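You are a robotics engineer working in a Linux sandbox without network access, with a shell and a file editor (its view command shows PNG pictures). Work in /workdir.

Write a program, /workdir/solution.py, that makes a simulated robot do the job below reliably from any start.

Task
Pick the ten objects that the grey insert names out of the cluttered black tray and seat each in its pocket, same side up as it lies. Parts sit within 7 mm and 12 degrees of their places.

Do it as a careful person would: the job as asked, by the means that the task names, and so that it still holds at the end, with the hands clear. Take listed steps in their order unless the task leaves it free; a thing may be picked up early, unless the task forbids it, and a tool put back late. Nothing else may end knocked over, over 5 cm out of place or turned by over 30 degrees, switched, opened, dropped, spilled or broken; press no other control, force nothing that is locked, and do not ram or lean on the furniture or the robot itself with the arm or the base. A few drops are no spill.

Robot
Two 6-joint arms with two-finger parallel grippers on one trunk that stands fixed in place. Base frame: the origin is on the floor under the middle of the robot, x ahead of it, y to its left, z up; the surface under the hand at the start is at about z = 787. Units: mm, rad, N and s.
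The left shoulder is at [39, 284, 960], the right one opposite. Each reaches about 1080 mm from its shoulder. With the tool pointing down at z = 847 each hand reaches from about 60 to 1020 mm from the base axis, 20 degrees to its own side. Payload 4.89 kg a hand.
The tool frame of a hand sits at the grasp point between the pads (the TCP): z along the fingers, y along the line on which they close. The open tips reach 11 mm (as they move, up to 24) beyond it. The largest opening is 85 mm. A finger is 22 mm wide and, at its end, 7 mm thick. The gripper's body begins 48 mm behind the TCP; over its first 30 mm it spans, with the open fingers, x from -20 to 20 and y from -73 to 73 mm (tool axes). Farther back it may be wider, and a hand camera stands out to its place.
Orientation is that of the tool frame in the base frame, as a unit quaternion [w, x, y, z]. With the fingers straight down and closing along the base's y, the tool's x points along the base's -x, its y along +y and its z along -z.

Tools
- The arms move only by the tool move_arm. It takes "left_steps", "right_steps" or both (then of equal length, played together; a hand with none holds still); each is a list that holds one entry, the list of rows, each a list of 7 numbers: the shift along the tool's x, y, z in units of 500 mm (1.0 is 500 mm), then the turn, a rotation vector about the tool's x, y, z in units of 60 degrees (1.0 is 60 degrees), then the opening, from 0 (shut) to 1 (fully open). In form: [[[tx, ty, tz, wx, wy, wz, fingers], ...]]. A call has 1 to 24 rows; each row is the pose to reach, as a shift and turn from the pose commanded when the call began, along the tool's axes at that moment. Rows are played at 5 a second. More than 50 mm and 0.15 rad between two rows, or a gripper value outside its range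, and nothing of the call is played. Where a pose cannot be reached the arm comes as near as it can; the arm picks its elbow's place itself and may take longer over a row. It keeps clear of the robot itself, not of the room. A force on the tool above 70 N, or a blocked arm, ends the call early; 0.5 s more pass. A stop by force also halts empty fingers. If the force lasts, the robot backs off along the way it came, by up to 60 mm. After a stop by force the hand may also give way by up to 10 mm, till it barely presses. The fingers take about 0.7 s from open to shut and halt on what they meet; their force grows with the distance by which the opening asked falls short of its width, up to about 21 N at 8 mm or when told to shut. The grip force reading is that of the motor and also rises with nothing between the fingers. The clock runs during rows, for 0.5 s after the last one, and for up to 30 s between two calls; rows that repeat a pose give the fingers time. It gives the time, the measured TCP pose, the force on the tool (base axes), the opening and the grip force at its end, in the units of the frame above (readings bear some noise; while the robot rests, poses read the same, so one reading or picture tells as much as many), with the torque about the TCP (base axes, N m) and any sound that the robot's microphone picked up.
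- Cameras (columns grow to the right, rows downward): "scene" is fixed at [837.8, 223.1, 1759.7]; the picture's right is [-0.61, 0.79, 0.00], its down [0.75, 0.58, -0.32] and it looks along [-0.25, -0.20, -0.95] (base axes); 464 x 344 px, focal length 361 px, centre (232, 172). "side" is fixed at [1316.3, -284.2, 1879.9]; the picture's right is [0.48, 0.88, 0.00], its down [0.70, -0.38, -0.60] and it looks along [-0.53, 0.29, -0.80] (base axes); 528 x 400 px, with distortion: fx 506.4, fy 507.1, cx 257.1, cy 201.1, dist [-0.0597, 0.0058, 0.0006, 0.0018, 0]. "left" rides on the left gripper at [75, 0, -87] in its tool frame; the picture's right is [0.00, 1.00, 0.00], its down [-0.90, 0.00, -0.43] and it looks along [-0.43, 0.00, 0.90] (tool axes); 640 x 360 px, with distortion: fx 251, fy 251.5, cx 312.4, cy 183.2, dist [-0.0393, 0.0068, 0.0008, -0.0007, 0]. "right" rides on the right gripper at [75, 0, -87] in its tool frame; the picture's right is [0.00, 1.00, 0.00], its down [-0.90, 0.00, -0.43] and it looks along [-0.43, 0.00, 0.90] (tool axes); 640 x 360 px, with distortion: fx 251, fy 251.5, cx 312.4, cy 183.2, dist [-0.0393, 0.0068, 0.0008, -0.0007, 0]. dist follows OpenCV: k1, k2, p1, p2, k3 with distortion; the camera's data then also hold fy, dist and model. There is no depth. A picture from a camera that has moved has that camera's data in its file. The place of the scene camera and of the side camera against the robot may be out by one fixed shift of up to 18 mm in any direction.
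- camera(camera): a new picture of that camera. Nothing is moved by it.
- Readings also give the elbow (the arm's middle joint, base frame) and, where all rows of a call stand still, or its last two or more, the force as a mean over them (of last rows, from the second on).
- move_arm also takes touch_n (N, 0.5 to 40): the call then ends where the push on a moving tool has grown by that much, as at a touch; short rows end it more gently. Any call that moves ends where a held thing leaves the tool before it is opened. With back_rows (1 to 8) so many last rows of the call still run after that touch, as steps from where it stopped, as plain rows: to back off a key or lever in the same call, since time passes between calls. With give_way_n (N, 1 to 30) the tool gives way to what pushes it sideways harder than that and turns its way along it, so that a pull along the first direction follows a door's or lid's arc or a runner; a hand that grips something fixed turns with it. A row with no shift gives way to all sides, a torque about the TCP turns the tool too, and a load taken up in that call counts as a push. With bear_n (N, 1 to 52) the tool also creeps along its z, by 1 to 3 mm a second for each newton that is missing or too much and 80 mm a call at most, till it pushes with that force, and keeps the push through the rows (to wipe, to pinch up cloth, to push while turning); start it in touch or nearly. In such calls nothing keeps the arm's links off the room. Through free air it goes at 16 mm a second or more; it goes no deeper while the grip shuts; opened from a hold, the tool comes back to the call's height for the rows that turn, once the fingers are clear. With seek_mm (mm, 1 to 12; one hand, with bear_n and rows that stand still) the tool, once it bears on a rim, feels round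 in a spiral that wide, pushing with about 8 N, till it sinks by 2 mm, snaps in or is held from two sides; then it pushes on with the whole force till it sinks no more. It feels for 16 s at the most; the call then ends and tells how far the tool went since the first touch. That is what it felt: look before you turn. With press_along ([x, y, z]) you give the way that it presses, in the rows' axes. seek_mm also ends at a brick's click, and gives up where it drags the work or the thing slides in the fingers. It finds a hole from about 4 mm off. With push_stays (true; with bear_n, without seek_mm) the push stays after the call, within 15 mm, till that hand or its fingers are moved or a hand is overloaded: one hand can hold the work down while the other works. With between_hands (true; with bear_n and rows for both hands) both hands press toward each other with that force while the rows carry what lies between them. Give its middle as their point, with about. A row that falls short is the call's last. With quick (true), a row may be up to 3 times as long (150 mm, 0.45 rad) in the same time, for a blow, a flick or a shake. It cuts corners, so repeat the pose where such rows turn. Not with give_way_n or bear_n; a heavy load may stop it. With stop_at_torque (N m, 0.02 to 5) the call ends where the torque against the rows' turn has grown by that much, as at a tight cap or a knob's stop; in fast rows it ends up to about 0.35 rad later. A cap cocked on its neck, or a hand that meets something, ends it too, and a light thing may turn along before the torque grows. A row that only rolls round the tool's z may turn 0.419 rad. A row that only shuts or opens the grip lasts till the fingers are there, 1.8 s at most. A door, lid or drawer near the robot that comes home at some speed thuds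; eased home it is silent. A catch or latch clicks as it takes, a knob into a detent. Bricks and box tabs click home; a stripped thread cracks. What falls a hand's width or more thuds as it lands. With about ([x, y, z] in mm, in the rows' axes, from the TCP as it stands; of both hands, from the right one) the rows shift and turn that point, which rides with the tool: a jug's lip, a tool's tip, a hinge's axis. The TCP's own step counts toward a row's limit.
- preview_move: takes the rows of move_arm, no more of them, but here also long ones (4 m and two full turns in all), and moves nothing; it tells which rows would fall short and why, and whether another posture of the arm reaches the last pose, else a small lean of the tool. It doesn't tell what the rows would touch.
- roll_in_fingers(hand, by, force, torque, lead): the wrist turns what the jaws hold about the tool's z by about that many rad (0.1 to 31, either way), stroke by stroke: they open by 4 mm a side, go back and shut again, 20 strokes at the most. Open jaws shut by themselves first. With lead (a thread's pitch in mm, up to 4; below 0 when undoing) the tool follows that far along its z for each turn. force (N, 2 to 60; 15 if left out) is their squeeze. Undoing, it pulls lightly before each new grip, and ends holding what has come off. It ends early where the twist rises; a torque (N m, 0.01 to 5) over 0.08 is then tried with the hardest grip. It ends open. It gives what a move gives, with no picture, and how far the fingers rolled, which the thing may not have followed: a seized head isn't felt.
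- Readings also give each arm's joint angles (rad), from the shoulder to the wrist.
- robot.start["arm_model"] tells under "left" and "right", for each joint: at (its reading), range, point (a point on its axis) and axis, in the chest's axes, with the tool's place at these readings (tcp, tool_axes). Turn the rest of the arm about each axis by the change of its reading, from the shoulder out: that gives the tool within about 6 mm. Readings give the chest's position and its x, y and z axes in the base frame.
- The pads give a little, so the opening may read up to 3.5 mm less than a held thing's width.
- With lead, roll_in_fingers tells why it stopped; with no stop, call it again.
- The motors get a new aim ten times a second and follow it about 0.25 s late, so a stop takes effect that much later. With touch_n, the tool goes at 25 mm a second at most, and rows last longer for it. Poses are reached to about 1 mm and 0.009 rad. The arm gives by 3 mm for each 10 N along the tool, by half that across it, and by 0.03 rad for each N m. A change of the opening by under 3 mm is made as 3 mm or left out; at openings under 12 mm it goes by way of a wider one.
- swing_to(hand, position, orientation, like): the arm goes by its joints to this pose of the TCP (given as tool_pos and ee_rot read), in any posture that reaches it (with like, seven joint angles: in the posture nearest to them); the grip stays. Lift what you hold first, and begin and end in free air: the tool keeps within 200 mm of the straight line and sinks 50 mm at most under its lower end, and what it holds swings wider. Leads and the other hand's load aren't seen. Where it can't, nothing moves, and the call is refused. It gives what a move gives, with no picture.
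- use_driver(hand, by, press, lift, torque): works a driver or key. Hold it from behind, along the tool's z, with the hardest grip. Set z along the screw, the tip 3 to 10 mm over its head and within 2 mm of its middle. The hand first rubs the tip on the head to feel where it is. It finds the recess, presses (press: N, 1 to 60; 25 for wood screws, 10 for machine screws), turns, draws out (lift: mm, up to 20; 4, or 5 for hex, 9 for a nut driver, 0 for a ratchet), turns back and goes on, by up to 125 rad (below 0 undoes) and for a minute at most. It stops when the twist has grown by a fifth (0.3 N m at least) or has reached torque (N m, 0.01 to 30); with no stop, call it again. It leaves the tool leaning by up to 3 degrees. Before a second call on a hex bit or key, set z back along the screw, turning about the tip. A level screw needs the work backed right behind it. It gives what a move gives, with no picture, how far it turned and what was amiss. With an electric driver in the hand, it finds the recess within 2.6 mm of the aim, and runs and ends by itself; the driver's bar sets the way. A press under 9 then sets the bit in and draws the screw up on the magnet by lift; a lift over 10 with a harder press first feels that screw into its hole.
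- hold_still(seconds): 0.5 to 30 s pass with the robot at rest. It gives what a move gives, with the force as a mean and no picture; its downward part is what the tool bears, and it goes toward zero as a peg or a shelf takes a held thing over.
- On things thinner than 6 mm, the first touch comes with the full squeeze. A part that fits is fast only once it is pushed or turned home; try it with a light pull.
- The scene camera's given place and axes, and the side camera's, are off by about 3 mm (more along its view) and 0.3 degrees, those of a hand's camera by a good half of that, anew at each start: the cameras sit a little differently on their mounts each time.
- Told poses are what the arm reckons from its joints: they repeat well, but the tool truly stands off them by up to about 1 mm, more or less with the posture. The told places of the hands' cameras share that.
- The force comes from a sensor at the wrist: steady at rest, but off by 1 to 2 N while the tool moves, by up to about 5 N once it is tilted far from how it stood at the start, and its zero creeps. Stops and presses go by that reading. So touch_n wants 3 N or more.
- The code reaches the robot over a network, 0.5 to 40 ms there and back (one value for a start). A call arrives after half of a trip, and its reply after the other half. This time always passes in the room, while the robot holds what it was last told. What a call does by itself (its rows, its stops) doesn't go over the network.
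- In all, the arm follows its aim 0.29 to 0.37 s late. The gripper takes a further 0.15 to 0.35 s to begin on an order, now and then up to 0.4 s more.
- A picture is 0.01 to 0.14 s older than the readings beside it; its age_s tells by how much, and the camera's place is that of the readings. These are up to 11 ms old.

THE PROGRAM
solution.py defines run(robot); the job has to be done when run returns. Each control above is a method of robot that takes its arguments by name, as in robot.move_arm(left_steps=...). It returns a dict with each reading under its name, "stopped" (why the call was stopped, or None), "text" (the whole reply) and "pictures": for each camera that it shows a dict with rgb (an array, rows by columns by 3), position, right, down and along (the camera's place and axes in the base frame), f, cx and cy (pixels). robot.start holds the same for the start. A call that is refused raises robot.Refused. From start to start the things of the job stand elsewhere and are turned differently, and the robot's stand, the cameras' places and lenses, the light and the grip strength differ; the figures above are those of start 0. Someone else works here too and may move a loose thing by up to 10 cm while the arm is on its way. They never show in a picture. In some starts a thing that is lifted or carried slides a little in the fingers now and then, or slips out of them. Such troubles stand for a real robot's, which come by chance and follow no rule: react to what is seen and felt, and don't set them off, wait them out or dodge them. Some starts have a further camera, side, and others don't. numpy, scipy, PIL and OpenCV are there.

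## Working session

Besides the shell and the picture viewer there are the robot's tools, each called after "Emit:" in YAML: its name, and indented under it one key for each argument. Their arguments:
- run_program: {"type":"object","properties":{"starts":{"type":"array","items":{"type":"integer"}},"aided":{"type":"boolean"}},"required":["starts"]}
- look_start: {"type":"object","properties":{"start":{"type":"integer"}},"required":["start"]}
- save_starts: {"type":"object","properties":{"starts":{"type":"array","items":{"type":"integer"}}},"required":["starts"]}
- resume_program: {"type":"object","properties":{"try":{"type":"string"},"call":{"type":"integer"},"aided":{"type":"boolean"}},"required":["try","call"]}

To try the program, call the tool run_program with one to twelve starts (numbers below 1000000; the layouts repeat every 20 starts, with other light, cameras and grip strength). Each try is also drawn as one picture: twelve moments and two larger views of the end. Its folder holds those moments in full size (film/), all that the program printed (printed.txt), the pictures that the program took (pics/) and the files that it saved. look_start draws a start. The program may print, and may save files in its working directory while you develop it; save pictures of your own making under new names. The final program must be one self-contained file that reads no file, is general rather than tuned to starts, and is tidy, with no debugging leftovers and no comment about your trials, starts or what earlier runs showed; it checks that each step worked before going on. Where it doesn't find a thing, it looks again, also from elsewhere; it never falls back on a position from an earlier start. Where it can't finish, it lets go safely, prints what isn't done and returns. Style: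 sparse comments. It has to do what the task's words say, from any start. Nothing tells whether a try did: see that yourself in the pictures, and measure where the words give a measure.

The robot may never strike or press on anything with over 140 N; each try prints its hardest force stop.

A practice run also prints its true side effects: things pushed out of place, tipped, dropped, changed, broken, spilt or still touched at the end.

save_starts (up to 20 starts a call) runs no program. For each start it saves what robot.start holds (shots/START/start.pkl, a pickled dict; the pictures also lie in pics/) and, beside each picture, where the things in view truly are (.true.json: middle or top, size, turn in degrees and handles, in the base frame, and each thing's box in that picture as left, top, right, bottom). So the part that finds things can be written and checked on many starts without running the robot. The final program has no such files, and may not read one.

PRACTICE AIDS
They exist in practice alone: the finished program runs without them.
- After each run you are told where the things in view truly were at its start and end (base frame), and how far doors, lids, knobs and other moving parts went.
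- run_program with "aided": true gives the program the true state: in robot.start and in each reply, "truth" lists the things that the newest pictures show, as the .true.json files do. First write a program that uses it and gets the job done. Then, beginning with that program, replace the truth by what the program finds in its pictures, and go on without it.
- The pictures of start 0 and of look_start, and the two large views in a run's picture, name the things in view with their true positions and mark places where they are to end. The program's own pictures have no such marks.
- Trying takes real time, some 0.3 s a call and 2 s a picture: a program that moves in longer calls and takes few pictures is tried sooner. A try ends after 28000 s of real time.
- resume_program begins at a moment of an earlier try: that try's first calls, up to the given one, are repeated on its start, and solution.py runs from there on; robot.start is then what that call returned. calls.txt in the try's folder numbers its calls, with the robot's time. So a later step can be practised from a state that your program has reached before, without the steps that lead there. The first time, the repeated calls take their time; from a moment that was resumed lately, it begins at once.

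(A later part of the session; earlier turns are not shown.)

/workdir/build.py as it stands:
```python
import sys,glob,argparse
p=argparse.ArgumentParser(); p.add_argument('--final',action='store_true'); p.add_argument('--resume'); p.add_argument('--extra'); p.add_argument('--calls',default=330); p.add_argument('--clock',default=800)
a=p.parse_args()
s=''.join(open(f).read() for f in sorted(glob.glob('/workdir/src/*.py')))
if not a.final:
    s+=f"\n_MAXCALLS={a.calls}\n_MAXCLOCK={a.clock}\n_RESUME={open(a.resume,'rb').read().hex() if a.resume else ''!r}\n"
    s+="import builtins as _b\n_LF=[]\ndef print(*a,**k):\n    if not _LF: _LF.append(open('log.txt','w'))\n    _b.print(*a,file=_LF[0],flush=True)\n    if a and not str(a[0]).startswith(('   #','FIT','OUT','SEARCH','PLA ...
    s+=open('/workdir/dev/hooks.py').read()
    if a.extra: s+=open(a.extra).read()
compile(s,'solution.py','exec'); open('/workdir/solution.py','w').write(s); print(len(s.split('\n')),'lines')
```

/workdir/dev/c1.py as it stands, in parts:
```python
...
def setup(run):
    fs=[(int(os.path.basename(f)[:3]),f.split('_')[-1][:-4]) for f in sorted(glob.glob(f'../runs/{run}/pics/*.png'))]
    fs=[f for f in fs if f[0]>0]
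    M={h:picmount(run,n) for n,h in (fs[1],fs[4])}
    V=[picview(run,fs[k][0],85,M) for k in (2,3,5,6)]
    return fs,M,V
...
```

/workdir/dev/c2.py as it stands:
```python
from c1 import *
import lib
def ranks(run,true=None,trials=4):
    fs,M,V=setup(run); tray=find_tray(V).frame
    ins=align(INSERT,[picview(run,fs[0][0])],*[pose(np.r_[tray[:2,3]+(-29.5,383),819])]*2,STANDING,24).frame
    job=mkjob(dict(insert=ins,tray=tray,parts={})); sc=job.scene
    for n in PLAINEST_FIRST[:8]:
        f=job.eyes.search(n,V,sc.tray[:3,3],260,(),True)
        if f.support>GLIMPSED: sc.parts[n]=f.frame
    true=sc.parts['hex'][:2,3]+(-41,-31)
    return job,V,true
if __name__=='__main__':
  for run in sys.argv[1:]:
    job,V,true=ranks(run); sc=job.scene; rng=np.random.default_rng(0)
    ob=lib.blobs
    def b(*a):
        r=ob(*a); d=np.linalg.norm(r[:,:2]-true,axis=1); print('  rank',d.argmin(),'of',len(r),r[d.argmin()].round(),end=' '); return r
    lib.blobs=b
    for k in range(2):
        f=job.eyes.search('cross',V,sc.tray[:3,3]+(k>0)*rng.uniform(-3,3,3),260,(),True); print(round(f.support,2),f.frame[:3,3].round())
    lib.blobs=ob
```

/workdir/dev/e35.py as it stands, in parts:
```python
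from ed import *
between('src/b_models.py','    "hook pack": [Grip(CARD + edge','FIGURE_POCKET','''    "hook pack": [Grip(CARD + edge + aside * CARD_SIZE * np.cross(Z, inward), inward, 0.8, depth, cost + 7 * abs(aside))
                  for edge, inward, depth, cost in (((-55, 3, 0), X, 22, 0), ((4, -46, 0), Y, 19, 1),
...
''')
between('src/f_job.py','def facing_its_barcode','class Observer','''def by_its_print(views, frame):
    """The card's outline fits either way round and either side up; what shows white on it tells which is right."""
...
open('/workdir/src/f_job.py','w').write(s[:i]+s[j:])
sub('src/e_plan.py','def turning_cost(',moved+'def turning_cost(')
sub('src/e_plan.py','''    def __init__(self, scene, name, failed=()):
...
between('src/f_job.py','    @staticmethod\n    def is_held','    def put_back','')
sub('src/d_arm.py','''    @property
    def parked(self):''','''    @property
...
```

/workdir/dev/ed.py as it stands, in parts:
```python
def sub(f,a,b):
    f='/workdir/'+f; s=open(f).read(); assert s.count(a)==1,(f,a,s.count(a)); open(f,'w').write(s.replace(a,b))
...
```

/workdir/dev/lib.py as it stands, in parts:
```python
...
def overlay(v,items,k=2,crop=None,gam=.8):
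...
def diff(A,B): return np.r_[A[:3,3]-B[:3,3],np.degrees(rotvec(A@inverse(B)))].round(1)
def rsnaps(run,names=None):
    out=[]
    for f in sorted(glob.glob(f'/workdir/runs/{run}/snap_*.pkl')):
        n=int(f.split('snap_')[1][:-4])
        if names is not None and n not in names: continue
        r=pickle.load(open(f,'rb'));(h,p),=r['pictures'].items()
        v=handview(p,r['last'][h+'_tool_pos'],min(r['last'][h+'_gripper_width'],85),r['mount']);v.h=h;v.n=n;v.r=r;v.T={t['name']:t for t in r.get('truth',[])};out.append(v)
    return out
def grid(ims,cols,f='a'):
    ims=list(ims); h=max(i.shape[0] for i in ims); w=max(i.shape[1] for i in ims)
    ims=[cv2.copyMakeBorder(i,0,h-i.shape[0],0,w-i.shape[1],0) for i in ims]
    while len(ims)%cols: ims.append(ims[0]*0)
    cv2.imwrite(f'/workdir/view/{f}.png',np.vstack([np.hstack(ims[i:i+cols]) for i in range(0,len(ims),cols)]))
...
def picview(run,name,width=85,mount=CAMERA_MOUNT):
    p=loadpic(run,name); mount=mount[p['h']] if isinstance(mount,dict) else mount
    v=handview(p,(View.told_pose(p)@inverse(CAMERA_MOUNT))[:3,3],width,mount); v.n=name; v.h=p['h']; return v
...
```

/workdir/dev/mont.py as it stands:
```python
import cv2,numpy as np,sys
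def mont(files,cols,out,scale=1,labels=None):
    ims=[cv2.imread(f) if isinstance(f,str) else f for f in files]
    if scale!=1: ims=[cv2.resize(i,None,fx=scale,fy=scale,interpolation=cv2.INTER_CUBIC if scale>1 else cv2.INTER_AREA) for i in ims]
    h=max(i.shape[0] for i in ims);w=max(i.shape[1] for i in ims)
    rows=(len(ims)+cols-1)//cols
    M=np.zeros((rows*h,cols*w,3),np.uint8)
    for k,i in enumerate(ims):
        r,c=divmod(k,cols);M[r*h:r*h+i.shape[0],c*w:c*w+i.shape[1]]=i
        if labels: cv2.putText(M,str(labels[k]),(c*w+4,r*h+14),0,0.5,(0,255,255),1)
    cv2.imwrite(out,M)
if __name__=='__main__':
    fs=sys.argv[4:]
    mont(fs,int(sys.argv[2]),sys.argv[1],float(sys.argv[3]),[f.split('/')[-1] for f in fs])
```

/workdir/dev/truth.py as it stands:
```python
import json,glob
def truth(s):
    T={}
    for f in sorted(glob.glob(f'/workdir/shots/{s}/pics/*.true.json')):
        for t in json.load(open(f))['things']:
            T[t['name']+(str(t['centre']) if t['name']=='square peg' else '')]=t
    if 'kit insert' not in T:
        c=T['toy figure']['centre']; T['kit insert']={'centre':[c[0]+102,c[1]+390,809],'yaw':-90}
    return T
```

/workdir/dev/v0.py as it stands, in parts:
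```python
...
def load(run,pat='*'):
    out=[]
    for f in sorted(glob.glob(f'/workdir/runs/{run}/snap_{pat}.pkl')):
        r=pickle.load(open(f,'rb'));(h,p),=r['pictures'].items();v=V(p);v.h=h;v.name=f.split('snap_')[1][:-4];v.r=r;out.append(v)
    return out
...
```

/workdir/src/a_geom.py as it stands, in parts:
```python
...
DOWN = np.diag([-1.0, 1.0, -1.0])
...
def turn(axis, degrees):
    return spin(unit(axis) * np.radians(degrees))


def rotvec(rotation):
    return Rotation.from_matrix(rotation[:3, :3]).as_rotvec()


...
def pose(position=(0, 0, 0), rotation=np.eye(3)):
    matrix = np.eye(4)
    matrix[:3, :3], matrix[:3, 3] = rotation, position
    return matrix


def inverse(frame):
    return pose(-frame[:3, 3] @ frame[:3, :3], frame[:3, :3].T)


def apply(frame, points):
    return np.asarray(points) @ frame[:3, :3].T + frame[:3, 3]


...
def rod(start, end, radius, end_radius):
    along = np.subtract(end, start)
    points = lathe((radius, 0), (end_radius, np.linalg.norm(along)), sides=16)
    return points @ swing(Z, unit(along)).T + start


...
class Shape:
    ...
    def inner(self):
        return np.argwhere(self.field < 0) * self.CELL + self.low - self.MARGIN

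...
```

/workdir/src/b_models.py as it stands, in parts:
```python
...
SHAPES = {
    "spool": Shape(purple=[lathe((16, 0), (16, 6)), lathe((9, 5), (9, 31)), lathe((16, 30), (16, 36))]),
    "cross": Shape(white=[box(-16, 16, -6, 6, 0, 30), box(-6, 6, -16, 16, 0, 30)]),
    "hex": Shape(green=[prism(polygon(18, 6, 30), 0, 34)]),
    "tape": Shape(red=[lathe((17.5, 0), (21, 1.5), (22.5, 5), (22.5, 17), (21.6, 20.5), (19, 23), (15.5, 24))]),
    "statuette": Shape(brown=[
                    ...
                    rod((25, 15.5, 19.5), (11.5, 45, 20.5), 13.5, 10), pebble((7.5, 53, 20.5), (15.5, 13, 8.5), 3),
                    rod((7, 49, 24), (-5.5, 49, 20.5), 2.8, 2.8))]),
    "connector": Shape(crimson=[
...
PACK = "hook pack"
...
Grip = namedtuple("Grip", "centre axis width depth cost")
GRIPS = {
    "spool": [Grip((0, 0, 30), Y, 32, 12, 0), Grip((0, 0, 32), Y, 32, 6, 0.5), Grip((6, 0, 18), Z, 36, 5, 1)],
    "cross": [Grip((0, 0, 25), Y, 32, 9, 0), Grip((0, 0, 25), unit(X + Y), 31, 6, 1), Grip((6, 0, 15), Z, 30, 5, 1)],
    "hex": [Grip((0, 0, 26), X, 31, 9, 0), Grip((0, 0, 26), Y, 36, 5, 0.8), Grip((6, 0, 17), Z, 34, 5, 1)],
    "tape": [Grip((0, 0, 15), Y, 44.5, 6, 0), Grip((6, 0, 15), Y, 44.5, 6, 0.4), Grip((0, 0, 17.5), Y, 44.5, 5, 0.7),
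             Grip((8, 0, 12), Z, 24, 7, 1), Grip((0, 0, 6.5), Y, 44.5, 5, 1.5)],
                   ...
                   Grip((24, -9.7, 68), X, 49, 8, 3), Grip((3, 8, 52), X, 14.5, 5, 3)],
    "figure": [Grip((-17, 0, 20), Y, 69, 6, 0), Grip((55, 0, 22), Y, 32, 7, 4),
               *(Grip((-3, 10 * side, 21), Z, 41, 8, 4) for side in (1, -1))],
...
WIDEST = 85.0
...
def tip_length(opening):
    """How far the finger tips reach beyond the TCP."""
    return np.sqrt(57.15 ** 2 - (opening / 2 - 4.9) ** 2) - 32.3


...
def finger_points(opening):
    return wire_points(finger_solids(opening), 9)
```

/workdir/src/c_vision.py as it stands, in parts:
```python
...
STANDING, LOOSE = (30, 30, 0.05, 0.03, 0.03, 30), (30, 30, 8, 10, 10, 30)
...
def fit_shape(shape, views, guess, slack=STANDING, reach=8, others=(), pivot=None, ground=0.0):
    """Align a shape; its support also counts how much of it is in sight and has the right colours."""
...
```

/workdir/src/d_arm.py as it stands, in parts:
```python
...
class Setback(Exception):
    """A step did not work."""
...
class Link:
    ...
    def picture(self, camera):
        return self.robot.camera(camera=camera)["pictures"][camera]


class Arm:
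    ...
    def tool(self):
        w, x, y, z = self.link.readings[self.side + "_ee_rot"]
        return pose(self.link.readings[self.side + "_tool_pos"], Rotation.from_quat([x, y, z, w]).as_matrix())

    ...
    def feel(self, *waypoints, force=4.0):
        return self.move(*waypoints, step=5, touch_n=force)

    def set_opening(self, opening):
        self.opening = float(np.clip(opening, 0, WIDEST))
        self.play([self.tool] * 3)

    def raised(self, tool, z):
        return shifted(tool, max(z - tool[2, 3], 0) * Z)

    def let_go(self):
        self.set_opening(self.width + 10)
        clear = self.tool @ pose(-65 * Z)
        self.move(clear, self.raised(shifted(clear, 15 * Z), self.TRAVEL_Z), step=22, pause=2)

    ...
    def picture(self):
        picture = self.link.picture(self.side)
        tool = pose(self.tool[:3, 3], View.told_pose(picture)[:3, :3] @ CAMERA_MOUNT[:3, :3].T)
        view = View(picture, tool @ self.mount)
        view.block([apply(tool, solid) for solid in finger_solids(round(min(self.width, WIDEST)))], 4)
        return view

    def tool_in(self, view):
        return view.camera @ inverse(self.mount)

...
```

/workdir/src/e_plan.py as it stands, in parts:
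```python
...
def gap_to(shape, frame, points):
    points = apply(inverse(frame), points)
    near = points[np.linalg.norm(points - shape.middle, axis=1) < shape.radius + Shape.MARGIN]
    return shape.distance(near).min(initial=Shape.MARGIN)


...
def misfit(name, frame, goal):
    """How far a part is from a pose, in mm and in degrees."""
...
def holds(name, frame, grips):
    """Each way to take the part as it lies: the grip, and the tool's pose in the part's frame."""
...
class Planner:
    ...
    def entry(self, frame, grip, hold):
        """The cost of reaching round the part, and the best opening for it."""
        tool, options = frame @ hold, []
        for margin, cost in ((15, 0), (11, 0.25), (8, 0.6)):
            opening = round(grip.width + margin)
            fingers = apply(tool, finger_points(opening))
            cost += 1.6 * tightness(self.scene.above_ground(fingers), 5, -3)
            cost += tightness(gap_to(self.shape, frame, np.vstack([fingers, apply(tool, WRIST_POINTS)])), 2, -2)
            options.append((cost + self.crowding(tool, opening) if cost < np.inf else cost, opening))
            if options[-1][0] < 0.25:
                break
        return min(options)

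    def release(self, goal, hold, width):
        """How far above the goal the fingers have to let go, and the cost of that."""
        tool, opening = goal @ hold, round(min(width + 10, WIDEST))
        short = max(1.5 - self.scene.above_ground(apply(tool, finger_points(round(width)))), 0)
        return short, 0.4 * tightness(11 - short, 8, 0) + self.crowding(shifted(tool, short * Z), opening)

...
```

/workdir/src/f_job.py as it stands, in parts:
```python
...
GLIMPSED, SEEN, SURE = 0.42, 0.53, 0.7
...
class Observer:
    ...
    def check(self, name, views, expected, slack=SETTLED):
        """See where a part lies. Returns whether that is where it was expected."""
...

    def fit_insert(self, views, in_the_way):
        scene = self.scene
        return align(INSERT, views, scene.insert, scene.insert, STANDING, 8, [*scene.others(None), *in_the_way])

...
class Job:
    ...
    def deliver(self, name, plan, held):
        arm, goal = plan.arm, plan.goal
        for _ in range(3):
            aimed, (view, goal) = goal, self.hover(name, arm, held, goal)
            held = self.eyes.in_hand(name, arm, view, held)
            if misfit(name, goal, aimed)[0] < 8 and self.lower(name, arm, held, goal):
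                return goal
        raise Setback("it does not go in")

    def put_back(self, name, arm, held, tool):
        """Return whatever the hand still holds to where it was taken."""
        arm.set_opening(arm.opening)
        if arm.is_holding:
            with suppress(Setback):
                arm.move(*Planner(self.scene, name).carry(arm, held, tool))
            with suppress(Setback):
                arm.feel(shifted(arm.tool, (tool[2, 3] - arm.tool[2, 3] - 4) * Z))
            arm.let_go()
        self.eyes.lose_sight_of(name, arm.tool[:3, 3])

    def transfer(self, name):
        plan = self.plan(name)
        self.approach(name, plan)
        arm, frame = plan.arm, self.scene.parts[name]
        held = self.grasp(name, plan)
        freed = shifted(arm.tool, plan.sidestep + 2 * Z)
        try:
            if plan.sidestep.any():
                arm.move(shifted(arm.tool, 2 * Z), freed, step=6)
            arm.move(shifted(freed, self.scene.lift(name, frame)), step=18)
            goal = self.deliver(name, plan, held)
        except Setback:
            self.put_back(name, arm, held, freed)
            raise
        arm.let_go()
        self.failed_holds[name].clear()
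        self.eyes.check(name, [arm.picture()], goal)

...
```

View /workdir/view/a.png

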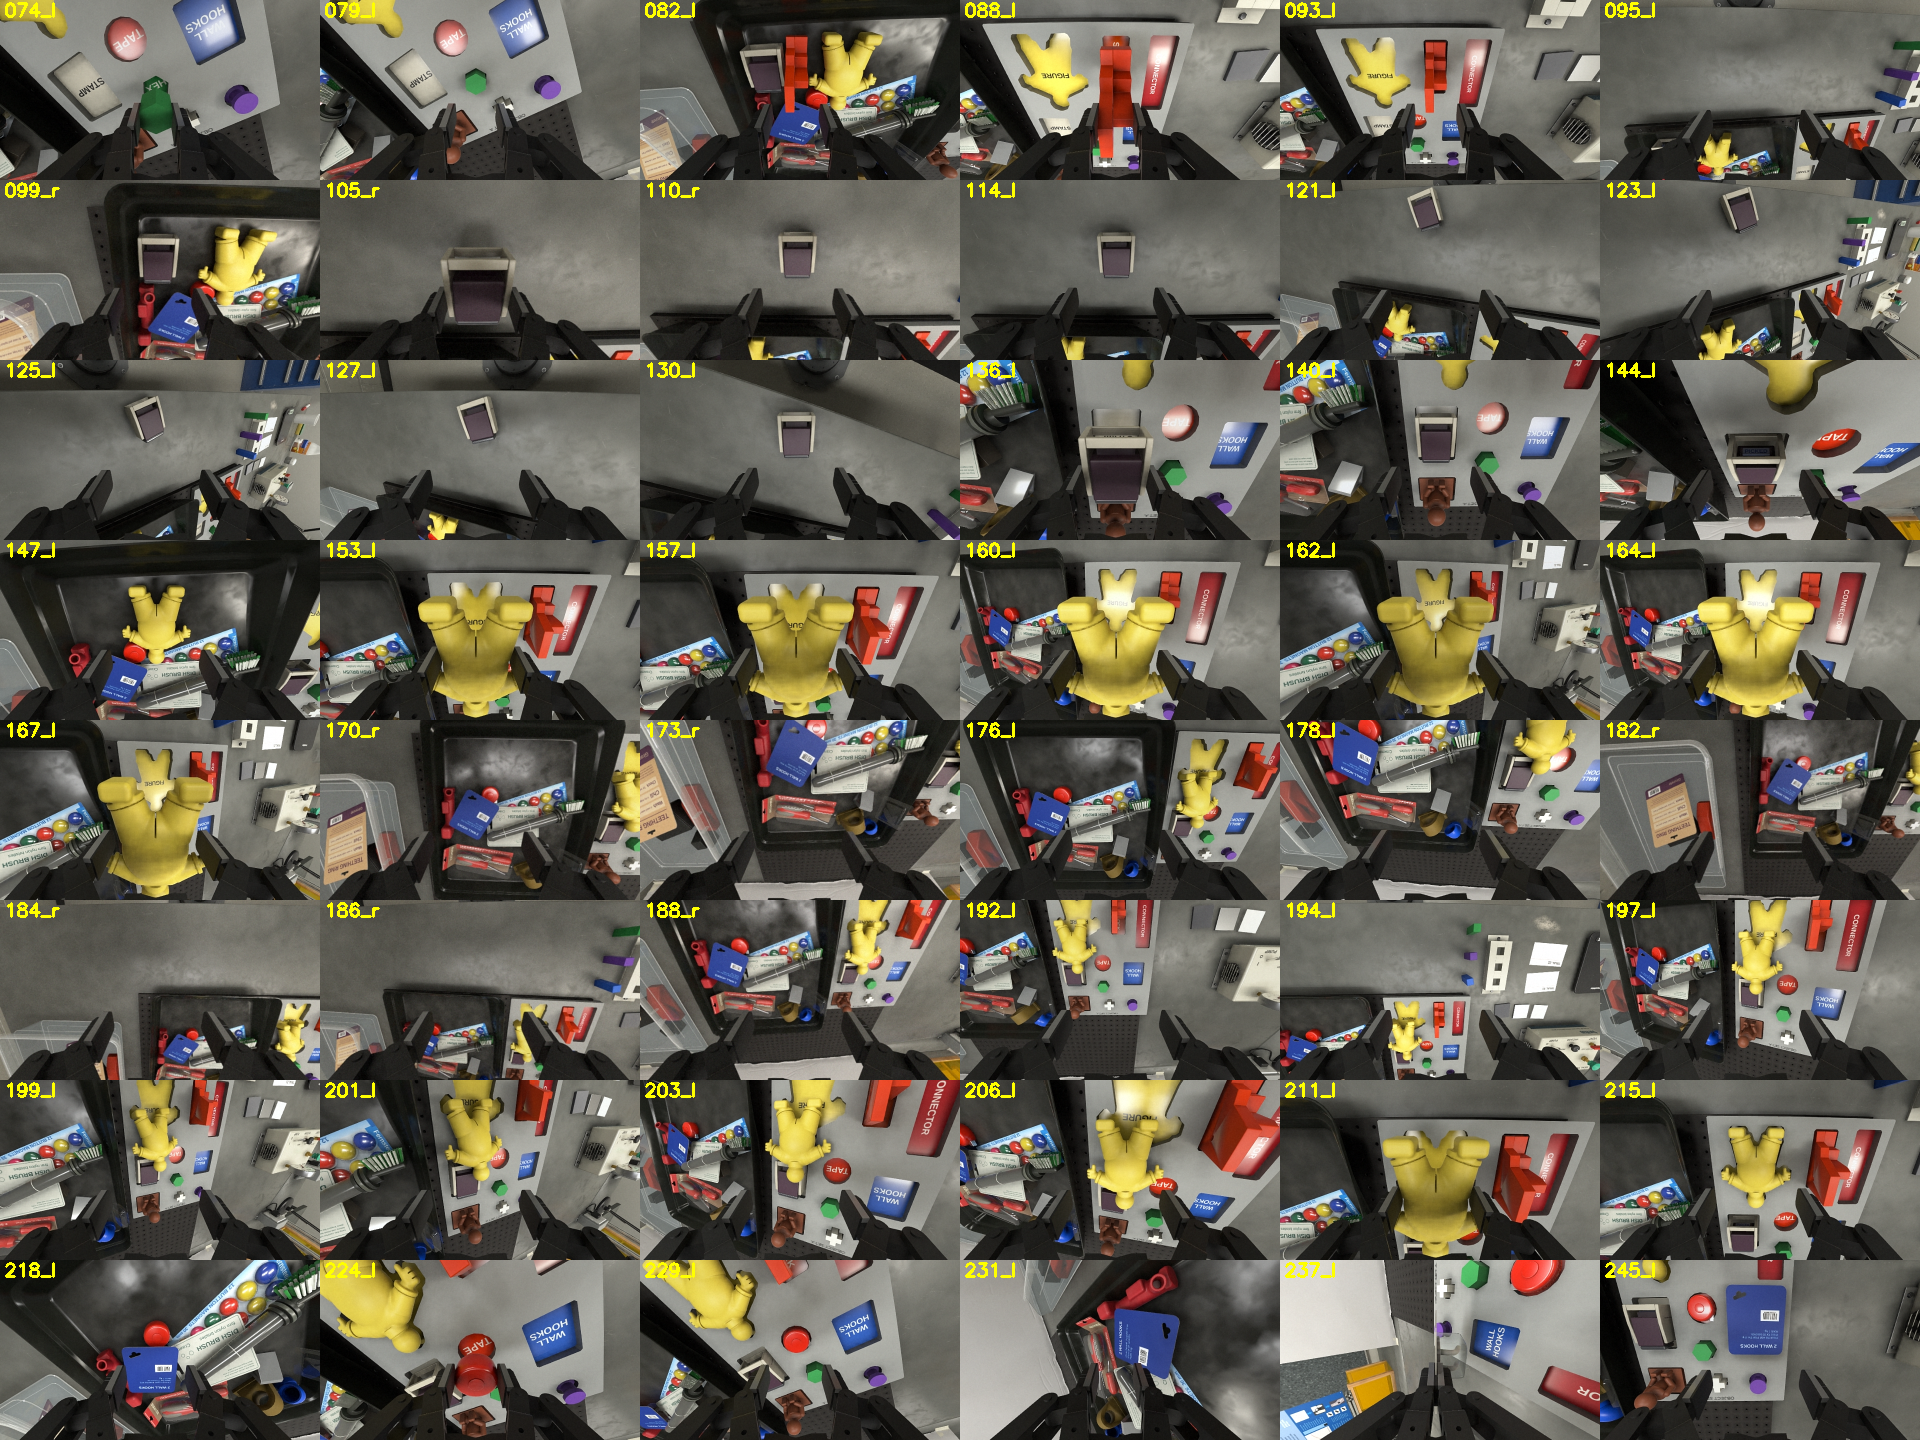

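```bash
cd /workdir/dev && sed -n 147,170p ../runs/029_start2009/calls.txt | tr '\n' ';'; cat > c3.py <<'E'
from c1 import *
run='029_start2009'; fs,M,V=setup(run); S=SHAPES['figure']; ims=[]
for n,w in ((153,69),(157,79),(160,85),(211,69)):
    v=picview(run,n,w,M); best=None
    for pitch in (-15,0,15):
      for dx in (-8,0,8):
        hold=pose((-17+dx,0,20),turn(Y,pitch)@DOWN)@pose((6-tip_length(69))*Z)
        f=fit_shape(S,[v],v.tool@inverse(hold),LOOSE,24)
        if best is None or f.support>best.support: best=f
    h=inverse(best.frame)@v.tool; print(n,round(best.support,2),'tips in part',apply(h,(0,0,tip_length(w))).round(1),'rot',np.degrees(rotvec(h[:3,:3]@DOWN)).round(1),'tool',v.tool[:3,3].round(1),np.degrees(rotvec(v.tool[:3,:3]@DOWN)).round(1))
    ims.append(overlay(v,[(S,best.frame)],k=2)[:,240:1040])
grid(ims,2)
v=picview(run,147,84,M); f=fit_shape(S,[v],pose((688,-120,803),turn(Z,-3))); print(f.support,diff(f.frame,pose((688,-120,803),turn(Z,-3))),v.tool[:3,3],np.degrees(rotvec(v.tool[:3,:3]@DOWN)).round(1))
E
python c3.py
```

```text
147 315.7 s move_arm;148 315.8 s camera;149 318.2 s move_arm;150 318.3 s camera;151 320.9 s move_arm;152 320.9 s camera;153 323.2 s move_arm;154 323.2 s camera;155 326.9 s move_arm;156 330.2 s move_arm;157 330.2 s camera;158 332.7 s move_arm;159 332.7 s camera;160 360.4 s move_arm;161 360.4 s camera;162 362.7 s move_arm;163 362.7 s camera;164 371.9 s move_arm;165 371.9 s camera;166 374.4 s move_arm;167 374.4 s camera;168 384.3 s move_arm;169 384.3 s camera;170 388.8 s move_arm;cal right 0.83
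cal left 0.86
153 0.7 tips in part [-16.    0.3  13.6] rot [ 0.5 -0.3  0.1] tool [662.8 198.6 950.2] [-0.4 -0.1 -0.2]
157 0.66 tips in part [-16.2   0.1  16.2] rot [ 0.3 -0.4  0.1] tool [661.2 196.9 936.1] [ 0.2 -0.3 -0.2]
160 0.72 tips in part [-16.1   0.   16.7] rot [0.8 0.7 0.3] tool [ 710.1  259.7 1012.7] [-17.2   7.3   1.5]
211 0.66 tips in part [-16.5   0.1  17. ] rot [-0.6  4.4  0.4] tool [662.2 198.1 905.5] [ 0.   4.5 -0.1]
0.7593917454136585 [ 0.   0.2  0.   0.   0.  -0.1] [ 671.64 -119.19  936.69] [-0.1  0.2 -3. ]
```

View /workdir/view/a.png

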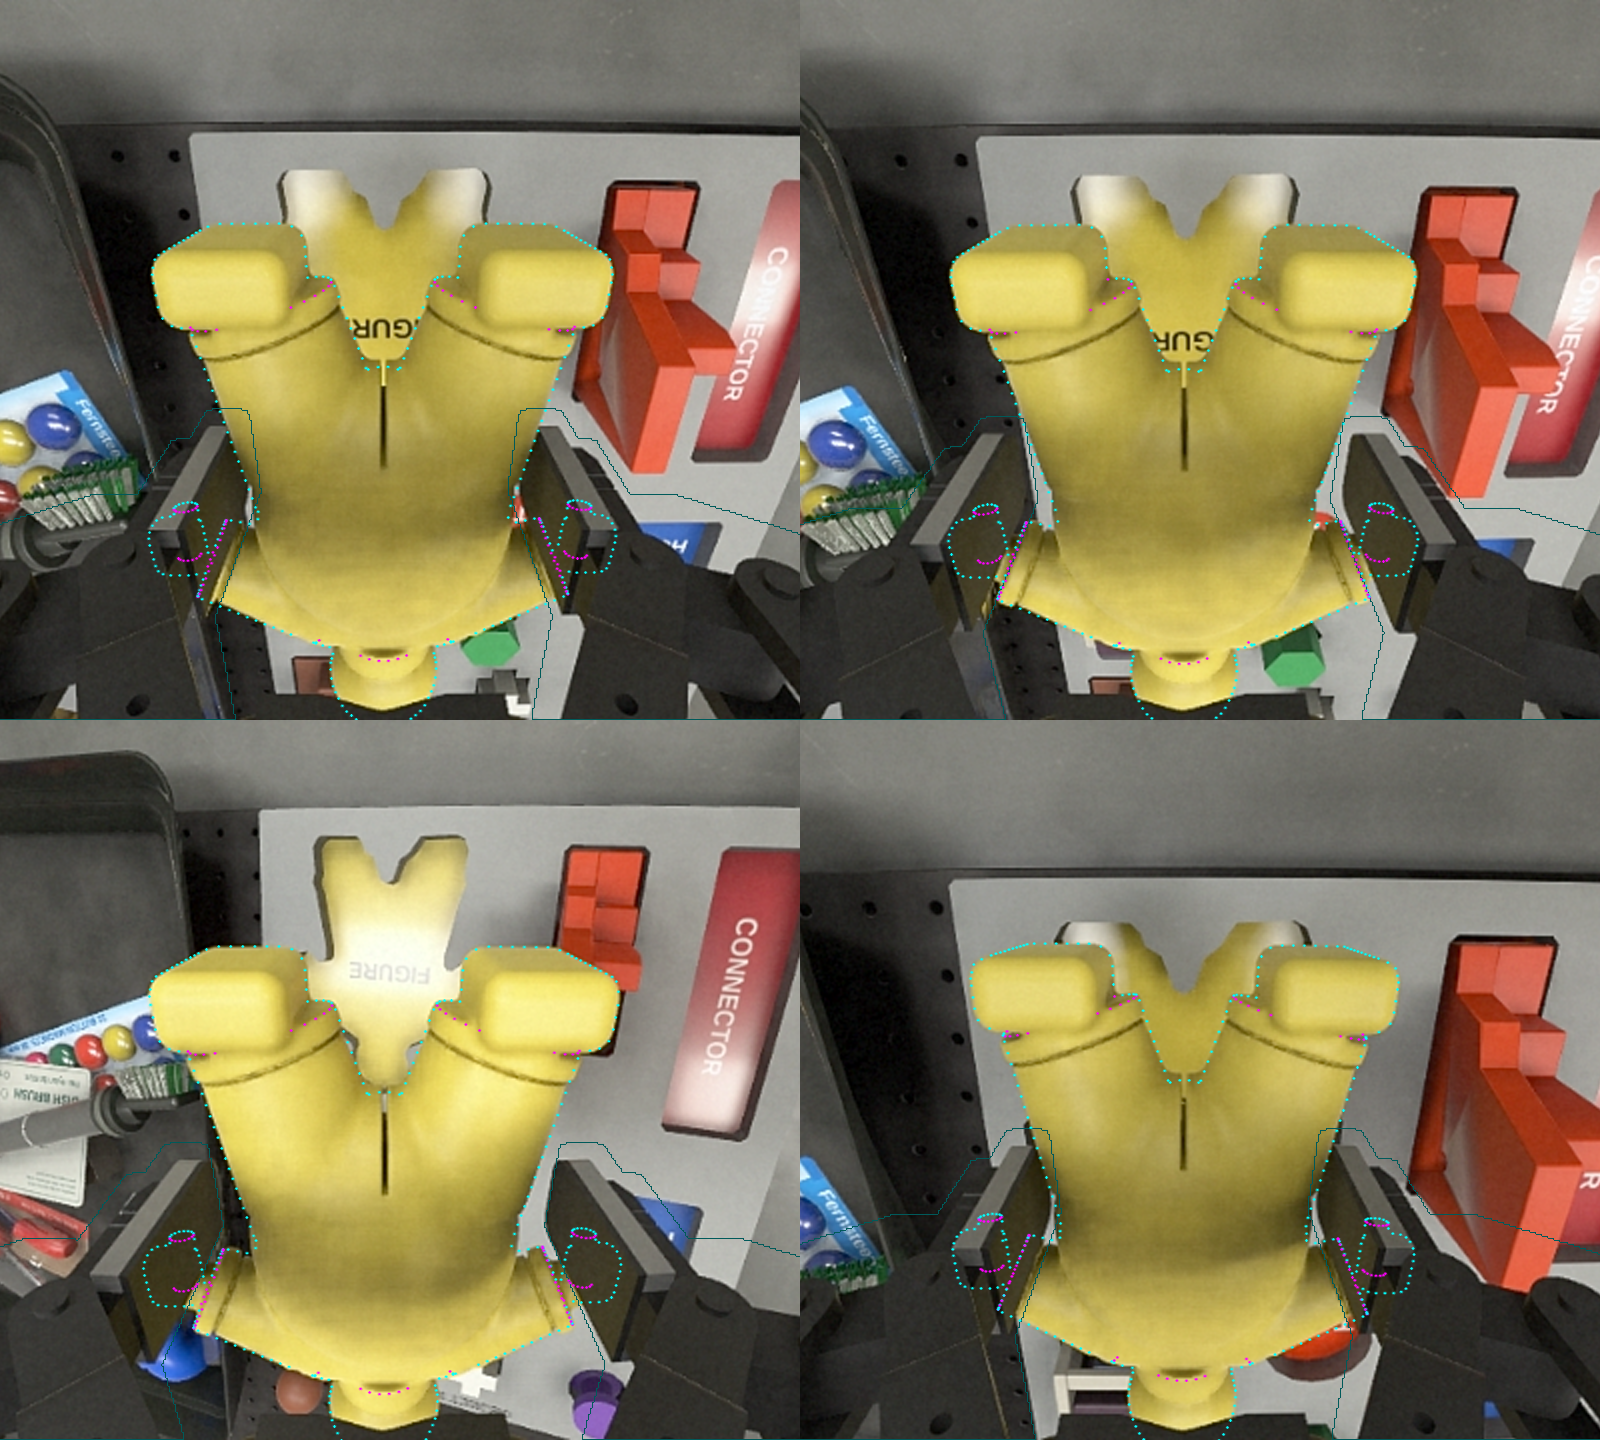

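```bash
cd /workdir/dev && python c2.py 022_start1006; for f in ../runs/0{17,18,19,20,21,23,24}_*/log.txt; do awk -v f=$f '/^PLAN/{p=($2=="figure" && $0~/-17/)} p&&/set_opening<grasp/{g=$0; sub(/.* w/,"w",g); sub(/F.*/,"",g)} p&&/FIT in_hand figure/{l=$0; sub(/.* s0/,"s0",l); sub(/ at.* d\[/," d[",l); sub(/TRUE.*yaw/,"",l); sub(/ z .*/,"",l); print substr(f,9,13),g,l; p=0}' $f; done | head -50; python - <<'E'
from lib import *
print(SHAPES['figure'].inner.mean(0))
E
```

```text
cal right 0.8
cal left 0.75
  rank 11 of 28 [686.   0. 829.] 0.82 [688.  -2. 803.]
  rank 9 of 27 [689.   2. 829.] 0.82 [688.  -2. 803.]
020_start100/ w70.8 g40.4  s0.67 d[ 0.1  0.2  0.7 -0.   0.2  0.3]  -89.0 tilt 0
020_start101/ w70.4 g31.2  s0.70 d[-0.  -0.3  0.4 -0.2  0.5 -0.1]  -90.0 tilt 0
020_start102/ w70.3 g27.1  s0.74 d[ 0.3 -0.   0.3 -0.1  0.6  0.2]  -90.0 tilt 0
020_start103/ w70.8 g32.6  s0.68 d[0.4 0.2 0.7 0.1 0.1 0.4]  -89.0 tilt 1
020_start104/ w71.3 g38.0  s0.66 d[ 0.9  0.6  1.  -0.2  0.2  1.6]  -89.0 tilt 0
020_start110/ w70.4 g25.8  s0.70 d[ 0.1  0.3  0.4 -0.   0.2  0.9]  -89.0 tilt 0
021_start100/ w70.4 g40.2  s0.66 d[ 0.2  0.2  0.9 -0.1 -0.2  0.6]  -89.0 tilt 1
021_start101/ w71.1 g31.1  s0.68 d[ 0.6 -0.1  0.4 -0.   0.3  0.1]  -90.0 tilt 0
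021_start102/ w71.3 g27.0  s0.73 d[ 0.5  0.   0.4 -0.1  0.3  0.4]  -89.0 tilt 0
021_start103/ w70.3 g32.2  s0.68 d[-0.2  0.1 -0.3 -0.6  0.1  0.4]  -90.0 tilt 2
021_start104/ w70.4 g38.0  s0.69 d[-0.1 -0.   1.  -0.2  0.2  0.5]  -90.0 tilt 0
021_start110/ w70.4 g25.2  s0.68 d[-0.3 -0.1  0.6 -0.3  0.2  0.3]  -90.0 tilt 0
023_start1000 w71.3 g31.6  s0.65 d[ 0.8 -0.1 -0.2 -0.1  0.6  0.2]  -89.0 tilt 1
023_start1002 w70.7 g24.8  s0.75 d[-0.   0.   0.5 -0.2  0.1  0.3]  -90.0 tilt 0
023_start1004 w70.7 g31.9  s0.69 d[ 0.6  0.2  0.4 -0.2  0.1  0.7]  -89.0 tilt 1
023_start1009 w70.8 g36.9  s0.65 d[ 0.5  0.   0.8 -0.   0.5  0.6]  -89.0 tilt 0
023_start1012 w70.8 g20.4  s0.67 d[ 0.1 -0.1 -0.8 -0.2  0.6  0.1]  -90.0 tilt 1
023_start1013 w71.1 g38.0  s0.63 d[ 0.3 -0.3  0.5 -0.2  0.1 -0. ]  -90.0 tilt 1
024_start1002 w70.7 g24.6  s0.72 d[ 0.   0.2  0.3 -0.3  0.5  0.6]  -89.0 tilt 0
024_start1003 w70.0 g42.6  s0.69 d[-0.1  0.   0.5 -0.1  0.1  0.3]  -90.0 tilt 0
024_start1005 w70.5 g33.3  s0.68 d[-0.2 -0.7  1.1 -0.2 -0.  -0.9]  -90.0 tilt 0
024_start1007 w70.7 g22.1  s0.66 d[ 0.9  0.1  0.9 -0.1  0.5  0.8]  -89.0 tilt 0
024_start1012 w71.3 g21.0  s0.70 d[ 0.5  0.  -0.9 -0.2  0.2  0.3]  -90.0 tilt 0
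[-8.47  0.01 19.44]
```

```bash
cd /workdir/dev && python - <<'E'
from ed import *
sub('src/b_models.py','Grip((-17, 0, 20), Y, 69, 6, 0)','Grip((-21, 0, 20), Y, 72, 6, 0)')
sub('src/b_models.py','rod((7, 49, 24), (-5.5, 49, 20.5), 2.8, 2.8)','rod((7, 49, 24), (-6.5, 49, 20.5), 2.8, 2.8)')
sub('src/e_plan.py','opening = round(grip.width + margin)','opening = round(min(grip.width + margin, WIDEST))')
sub('src/d_arm.py','''    def let_go(self):
        self.set_opening(self.width + 10)''','''    def let_go(self, play=10):
        self.set_opening(self.width + play)''')
sub('src/f_job.py','''    def fit_insert(self, views, in_the_way):''','''    def hangs_on(self, name, arm, view, held):
        """Whether a part that was let go of has come along, caught on the open fingers."""
        return fit_shape(SHAPES[name], [view], arm.tool_in(view) @ held, (1, 1, 1, 1, 1, 1)).support > SEEN

    def fit_insert(self, views, in_the_way):''')
sub('src/f_job.py','''    def put_back(self, name, arm, held, tool):''','''    def release(self, name, arm, held):
        """Let go and draw back. Returns the view from there."""
        tool, grip = arm.tool, arm.opening
        for play in (10, 5, 16):
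            arm.let_go(play)
            view = arm.picture()
            if not self.eyes.hangs_on(name, arm, view, held):
                return view
            arm.set_opening(grip)
            arm.feel(arm.raised(tool, arm.tool[2, 3] - 10), tool)
        raise Setback("it does not come off the fingers")

    def put_back(self, name, arm, held, tool):''')
sub('src/f_job.py','''                return goal
        raise Setback("it does not go in")''','''                return self.release(name, arm, held), goal
        raise Setback("it does not go in")''')
sub('src/f_job.py','''            goal = self.deliver(name, plan, held)
        except Setback:
            self.put_back(name, arm, held, freed)
            raise
        arm.let_go()
        self.failed_holds[name].clear()
        self.eyes.check(name, [arm.picture()], goal)''','''            view, goal = self.deliver(name, plan, held)
        except Setback:
            self.put_back(name, arm, held, freed)
            raise
        self.failed_holds[name].clear()
        self.eyes.check(name, [view], goal)''')
E
cat > c4.py <<'E'
from c1 import *
run='029_start2009'; fs,M,V=setup(run); S=SHAPES['figure']
v=picview(run,153,71,M); hold=pose((-17,0,20),DOWN)@pose((6-tip_length(69))*Z); held=inverse(v.tool)@fit_shape(S,[v],v.tool@inverse(hold),LOOSE,8).frame
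v=picview(run,157,81,M); f=fit_shape(S,[v],v.tool@held,(1,)*6); print('hung',f.support,diff(f.frame,v.tool@held))
res={}
for d in sorted(glob.glob('../runs/02[1345]_*')+glob.glob('../runs/02[78]_*')):
    run=os.path.basename(d); L=pickle.load(open(d+'/fits.pkl','rb'))
    for a,b in zip(L,L[1:]):
        if a[0]=='in_hand' and b[0]=='check' and a[1]==b[1]:
            a=max((l for l in L if l[0]=='in_hand' and l[2]==a[2]),key=lambda l:l[5])
            va,vb=rsnaps(run,a[2]+b[2]); g=vb.tool@inverse(va.tool)@a[4]; f=fit_shape(SHAPES[a[1]],[vb],g,(1,)*6)
            res.setdefault(a[1],[]).append((round(float(f.support),2),round(float(misfit(a[1],f.frame,g)[0]))))
for n,r in res.items(): print(n,len(r),sorted(r)[::-1][:4])
for n in GRIPS:
    if n!=PACK:
        for g in GRIPS[n]:
            H=[h for gg,h in holds(n,pose(),[g])]
            if H:
                h=H[0]; print(n,g.centre,[round(min(gap_to(SHAPES[n],pose(),apply(h@pose(dx*X),finger_points(round(min(g.width+p,85))))) for dx in (-1.5,0,1.5)),1) for p in (5,10,15)])
E
timeout 550 python c4.py; timeout 200 python p1.py 0 2 3 5 | grep "figure"
```

```text
cal right 0.83
cal left 0.86
hung 0.6667905382013144 [0.1 0.2 0.7 0.1 0.1 0.1]
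spool 12 [(0.0, 0), (0.0, 0), (0.0, 0), (0.0, 0)]
cross 12 [(0.17, 1), (0.16, 1), (0.15, 1), (0.13, 0)]
statuette 11 [(0.03, 3), (0.03, 3), (0.0, 1), (0.0, 1)]
hex 12 [(0.0, 0), (0.0, 0), (0.0, 0), (0.0, 0)]
step block 22 [(0.04, 5), (0.03, 2), (0.02, 3), (0.02, 3)]
stamp 63 [(0.0, 5), (0.0, 4), (0.0, 4), (0.0, 4)]
figure 17 [(0.0, 1), (0.0, 1), (0.0, 1), (0.0, 1)]
tape 56 [(0.0, 2), (0.0, 2), (0.0, 2), (0.0, 1)]
connector 11 [(0.04, 1), (0.03, 3), (0.03, 2), (0.03, 1)]
hook pack 4 [(0.0, 1), (0.0, 1), (0.0, 0), (0.0, 0)]
spool (0, 0, 30) [np.float32(2.6), np.float32(5.0), np.float32(7.5)]
spool (0, 0, 32) [np.float32(3.3), np.float32(5.2), np.float32(7.7)]
cross (0, 0, 25) [np.float32(2.5), np.float32(5.0), np.float32(7.5)]
cross (0, 0, 25) [np.float32(2.1), np.float32(3.9), np.float32(5.8)]
hex (0, 0, 26) [np.float32(2.4), np.float32(4.9), np.float32(7.4)]
hex (0, 0, 26) [np.float32(3.3), np.float32(4.9), np.float32(7.0)]
tape (0, 0, 15) [np.float32(2.8), np.float32(4.7), np.float32(7.7)]
tape (6, 0, 15) [np.float32(2.6), np.float32(4.6), np.float32(7.6)]
tape (0, 0, 17.5) [np.float32(2.8), np.float32(4.7), np.float32(7.7)]
tape (0, 0, 6.5) [np.float32(2.7), np.float32(4.8), np.float32(7.7)]
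statuette (5, 0, 46) [np.float32(2.6), np.float32(5.0), np.float32(7.6)]
statuette (6.5, 0, 48) [np.float32(1.1), np.float32(2.1), np.float32(2.8)]
statuette (5.5, 0, 72) [np.float32(3.5), np.float32(5.9), np.float32(8.3)]
statuette (5.5, 0, 72) [np.float32(3.4), np.float32(5.6), np.float32(8.1)]
statuette (5.5, 0, 72) [np.float32(3.4), np.float32(5.6), np.float32(8.1)]
statuette (5.5, 0, 72) [np.float32(3.5), np.float32(5.9), np.float32(8.3)]
statuette (5.5, 0, 72) [np.float32(3.4), np.float32(5.6), np.float32(8.1)]
statuette (5.5, 0, 72) [np.float32(3.4), np.float32(5.6), np.float32(8.1)]
step block (3, 0, 58) [np.float32(2.5), np.float32(5.0), np.float32(7.5)]
step block (27, -9.7, 64) [np.float32(2.7), np.float32(4.3), np.float32(4.5)]
step block (0, 0, 10) [np.float32(-2.4), np.float32(-1.9), np.float32(-0.8)]
step block (24, -9.7, 68) [np.float32(-0.4), np.float32(2.4), np.float32(5.2)]
step block (3, 8, 52) [np.float32(-1.5), np.float32(-1.5), np.float32(-1.5)]
figure (-21, 0, 20) [np.float32(2.3), np.float32(2.5), np.float32(2.3)]
figure (55, 0, 22) [np.float32(3.7), np.float32(4.9), np.float32(5.5)]
connector (11, 0, 15) [np.float32(1.2), np.float32(3.6), np.float32(6.0)]
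connector (-12, -6.5, 29) [np.float32(0.5), np.float32(1.8), np.float32(3.5)]
connector (50, -5, 40) [np.float32(2.5), np.float32(5.0), np.float32(7.5)]
connector (52.5, -5, 38) [np.float32(2.2), np.float32(4.3), np.float32(5.1)]
stamp (7, 0, 28) [np.float32(2.5), np.float32(5.0), np.float32(7.5)]
stamp (7, 0, 29) [np.float32(2.5), np.float32(5.0), np.float32(7.5)]
stamp (7, 0, 7) [np.float32(2.5), np.float32(5.0), np.float32(7.5)]
figure      0.1 left  grip0 tilt 0>0 yaw -3>0 op 85 side [0. 0.] gnd 18.9 0.2s 
figure      0.4 left  grip0 tilt 8>8 yaw -3>0 op 85 side [0. 0.] gnd 17.4 0.0s 
figure      0.1 right grip0 tilt 0>0 yaw -3>0 op 85 side [0. 0.] gnd 18.9 0.0s 
figure      0.0 left  grip0 tilt 0>0 yaw -3>0 op 85 side [0. 0.] gnd 18.9 0.0s 
```

```bash
cd /workdir && python build.py --final && awk 'length>120' solution.py | head; wc solution.py; diff -r src src_bak20 | head -200
```

```text
2035 lines
  2034  11894 100000 solution.py
diff -r src/b_models.py src_bak20/b_models.py
29c29
<                     rod((7, 49, 24), (-6.5, 49, 20.5), 2.8, 2.8))]),
---
>                     rod((7, 49, 24), (-5.5, 49, 20.5), 2.8, 2.8))]),
62c62
<     "figure": [Grip((-21, 0, 20), Y, 72, 6, 0), Grip((55, 0, 22), Y, 32, 7, 4),
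---
>     "figure": [Grip((-17, 0, 20), Y, 69, 6, 0), Grip((55, 0, 22), Y, 32, 7, 4),
diff -r src/d_arm.py src_bak20/d_arm.py
125,126c125,126
<     def let_go(self, play=10):
<         self.set_opening(self.width + play)
---
>     def let_go(self):
>         self.set_opening(self.width + 10)
diff -r src/e_plan.py src_bak20/e_plan.py
270c270
<             opening = round(min(grip.width + margin, WIDEST))
---
>             opening = round(grip.width + margin)
diff -r src/f_job.py src_bak20/f_job.py
100c100
<         scene, views, supports = self.scene, [], {}
---
>         scene, views = self.scene, []
115d114
<                 supports[name] = fit.support
119c118
<         self.first_survey = self.first_survey or (views, scene.tray, scene.others(None), supports)
---
>         self.first_survey = self.first_survey or (views, scene.tray, scene.others(None))
152c151
<         """Discount a fit to something that lay there already while the part itself was seen elsewhere."""
---
>         """Discount a fit to something else that has lain in the tray all along."""
155c154
<         views, tray, parts, supports = self.first_survey
---
>         views, tray, parts = self.first_survey
158,159d156
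<         if decoy.support > supports[name] or supports[name] < SEEN:
<             return fit
175c172
<             for rank, blob in enumerate(blobs(views, evidences, shape, space, free.reshape(space.shape[:3]))[:45]):
---
>             for rank, blob in enumerate(blobs(views, evidences, shape, space, free.reshape(space.shape[:3]))[:14]):
270,273d266
<     def hangs_on(self, name, arm, view, held):
<         """Whether a part that was let go of has come along, caught on the open fingers."""
<         return fit_shape(SHAPES[name], [view], arm.tool_in(view) @ held, (1, 1, 1, 1, 1, 1)).support > SEEN
< 
431c424
<                 return self.release(name, arm, held), goal
---
>                 return goal
434,445d426
<     def release(self, name, arm, held):
<         """Let go and draw back. Returns the view from there."""
<         tool, grip = arm.tool, arm.opening
<         for play in (10, 5, 16):
<             arm.let_go(play)
<             view = arm.picture()
<             if not self.eyes.hangs_on(name, arm, view, held):
<                 return view
<             arm.set_opening(grip)
<             arm.feel(arm.raised(tool, arm.tool[2, 3] - 10), tool)
<         raise Setback("it does not come off the fingers")
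< 
467c448
<             view, goal = self.deliver(name, plan, held)
---
>             goal = self.deliver(name, plan, held)
470a452
>         arm.let_go()
472c454
<         self.eyes.check(name, [view], goal)
---
>         self.eyes.check(name, [arm.picture()], goal)
```

```bash
cd /workdir && tail -30 solution.py && python -c "import ast;ast.parse(open('solution.py').read());print('ok')" && cat src/*.py | wc
```

```text
            except Setback as setback:
                print(f"{name}: {setback}")
                if isinstance(setback, Stuck):
                    return

    def work(self):
        self.eyes.find_furniture()
        self.eyes.survey()
        for _ in range(3):
            for name in ORDER:
                self.seat(name)
            self.eyes.review()
            if all(self.scene.is_seated(name) for name in ORDER):
                return
            for name in ORDER:
                if name in self.scene.parts and not self.scene.is_seated(name):
                    self.eyes.lose_sight_of(name, middle(name, self.scene.parts[name]))


def run(robot):
    job = Job(robot)
    try:
        job.work()
    except Setback as setback:
        print(f"Stopped: {setback}")
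    for arm in job.arms:
        with suppress(Setback):
            arm.park()
    missing = [name for name in ORDER if not job.scene.is_seated(name)]
    print("Not seated: " + ", ".join(missing) if missing else "All ten parts are seated.")
ok
   2034   11894  100000
```

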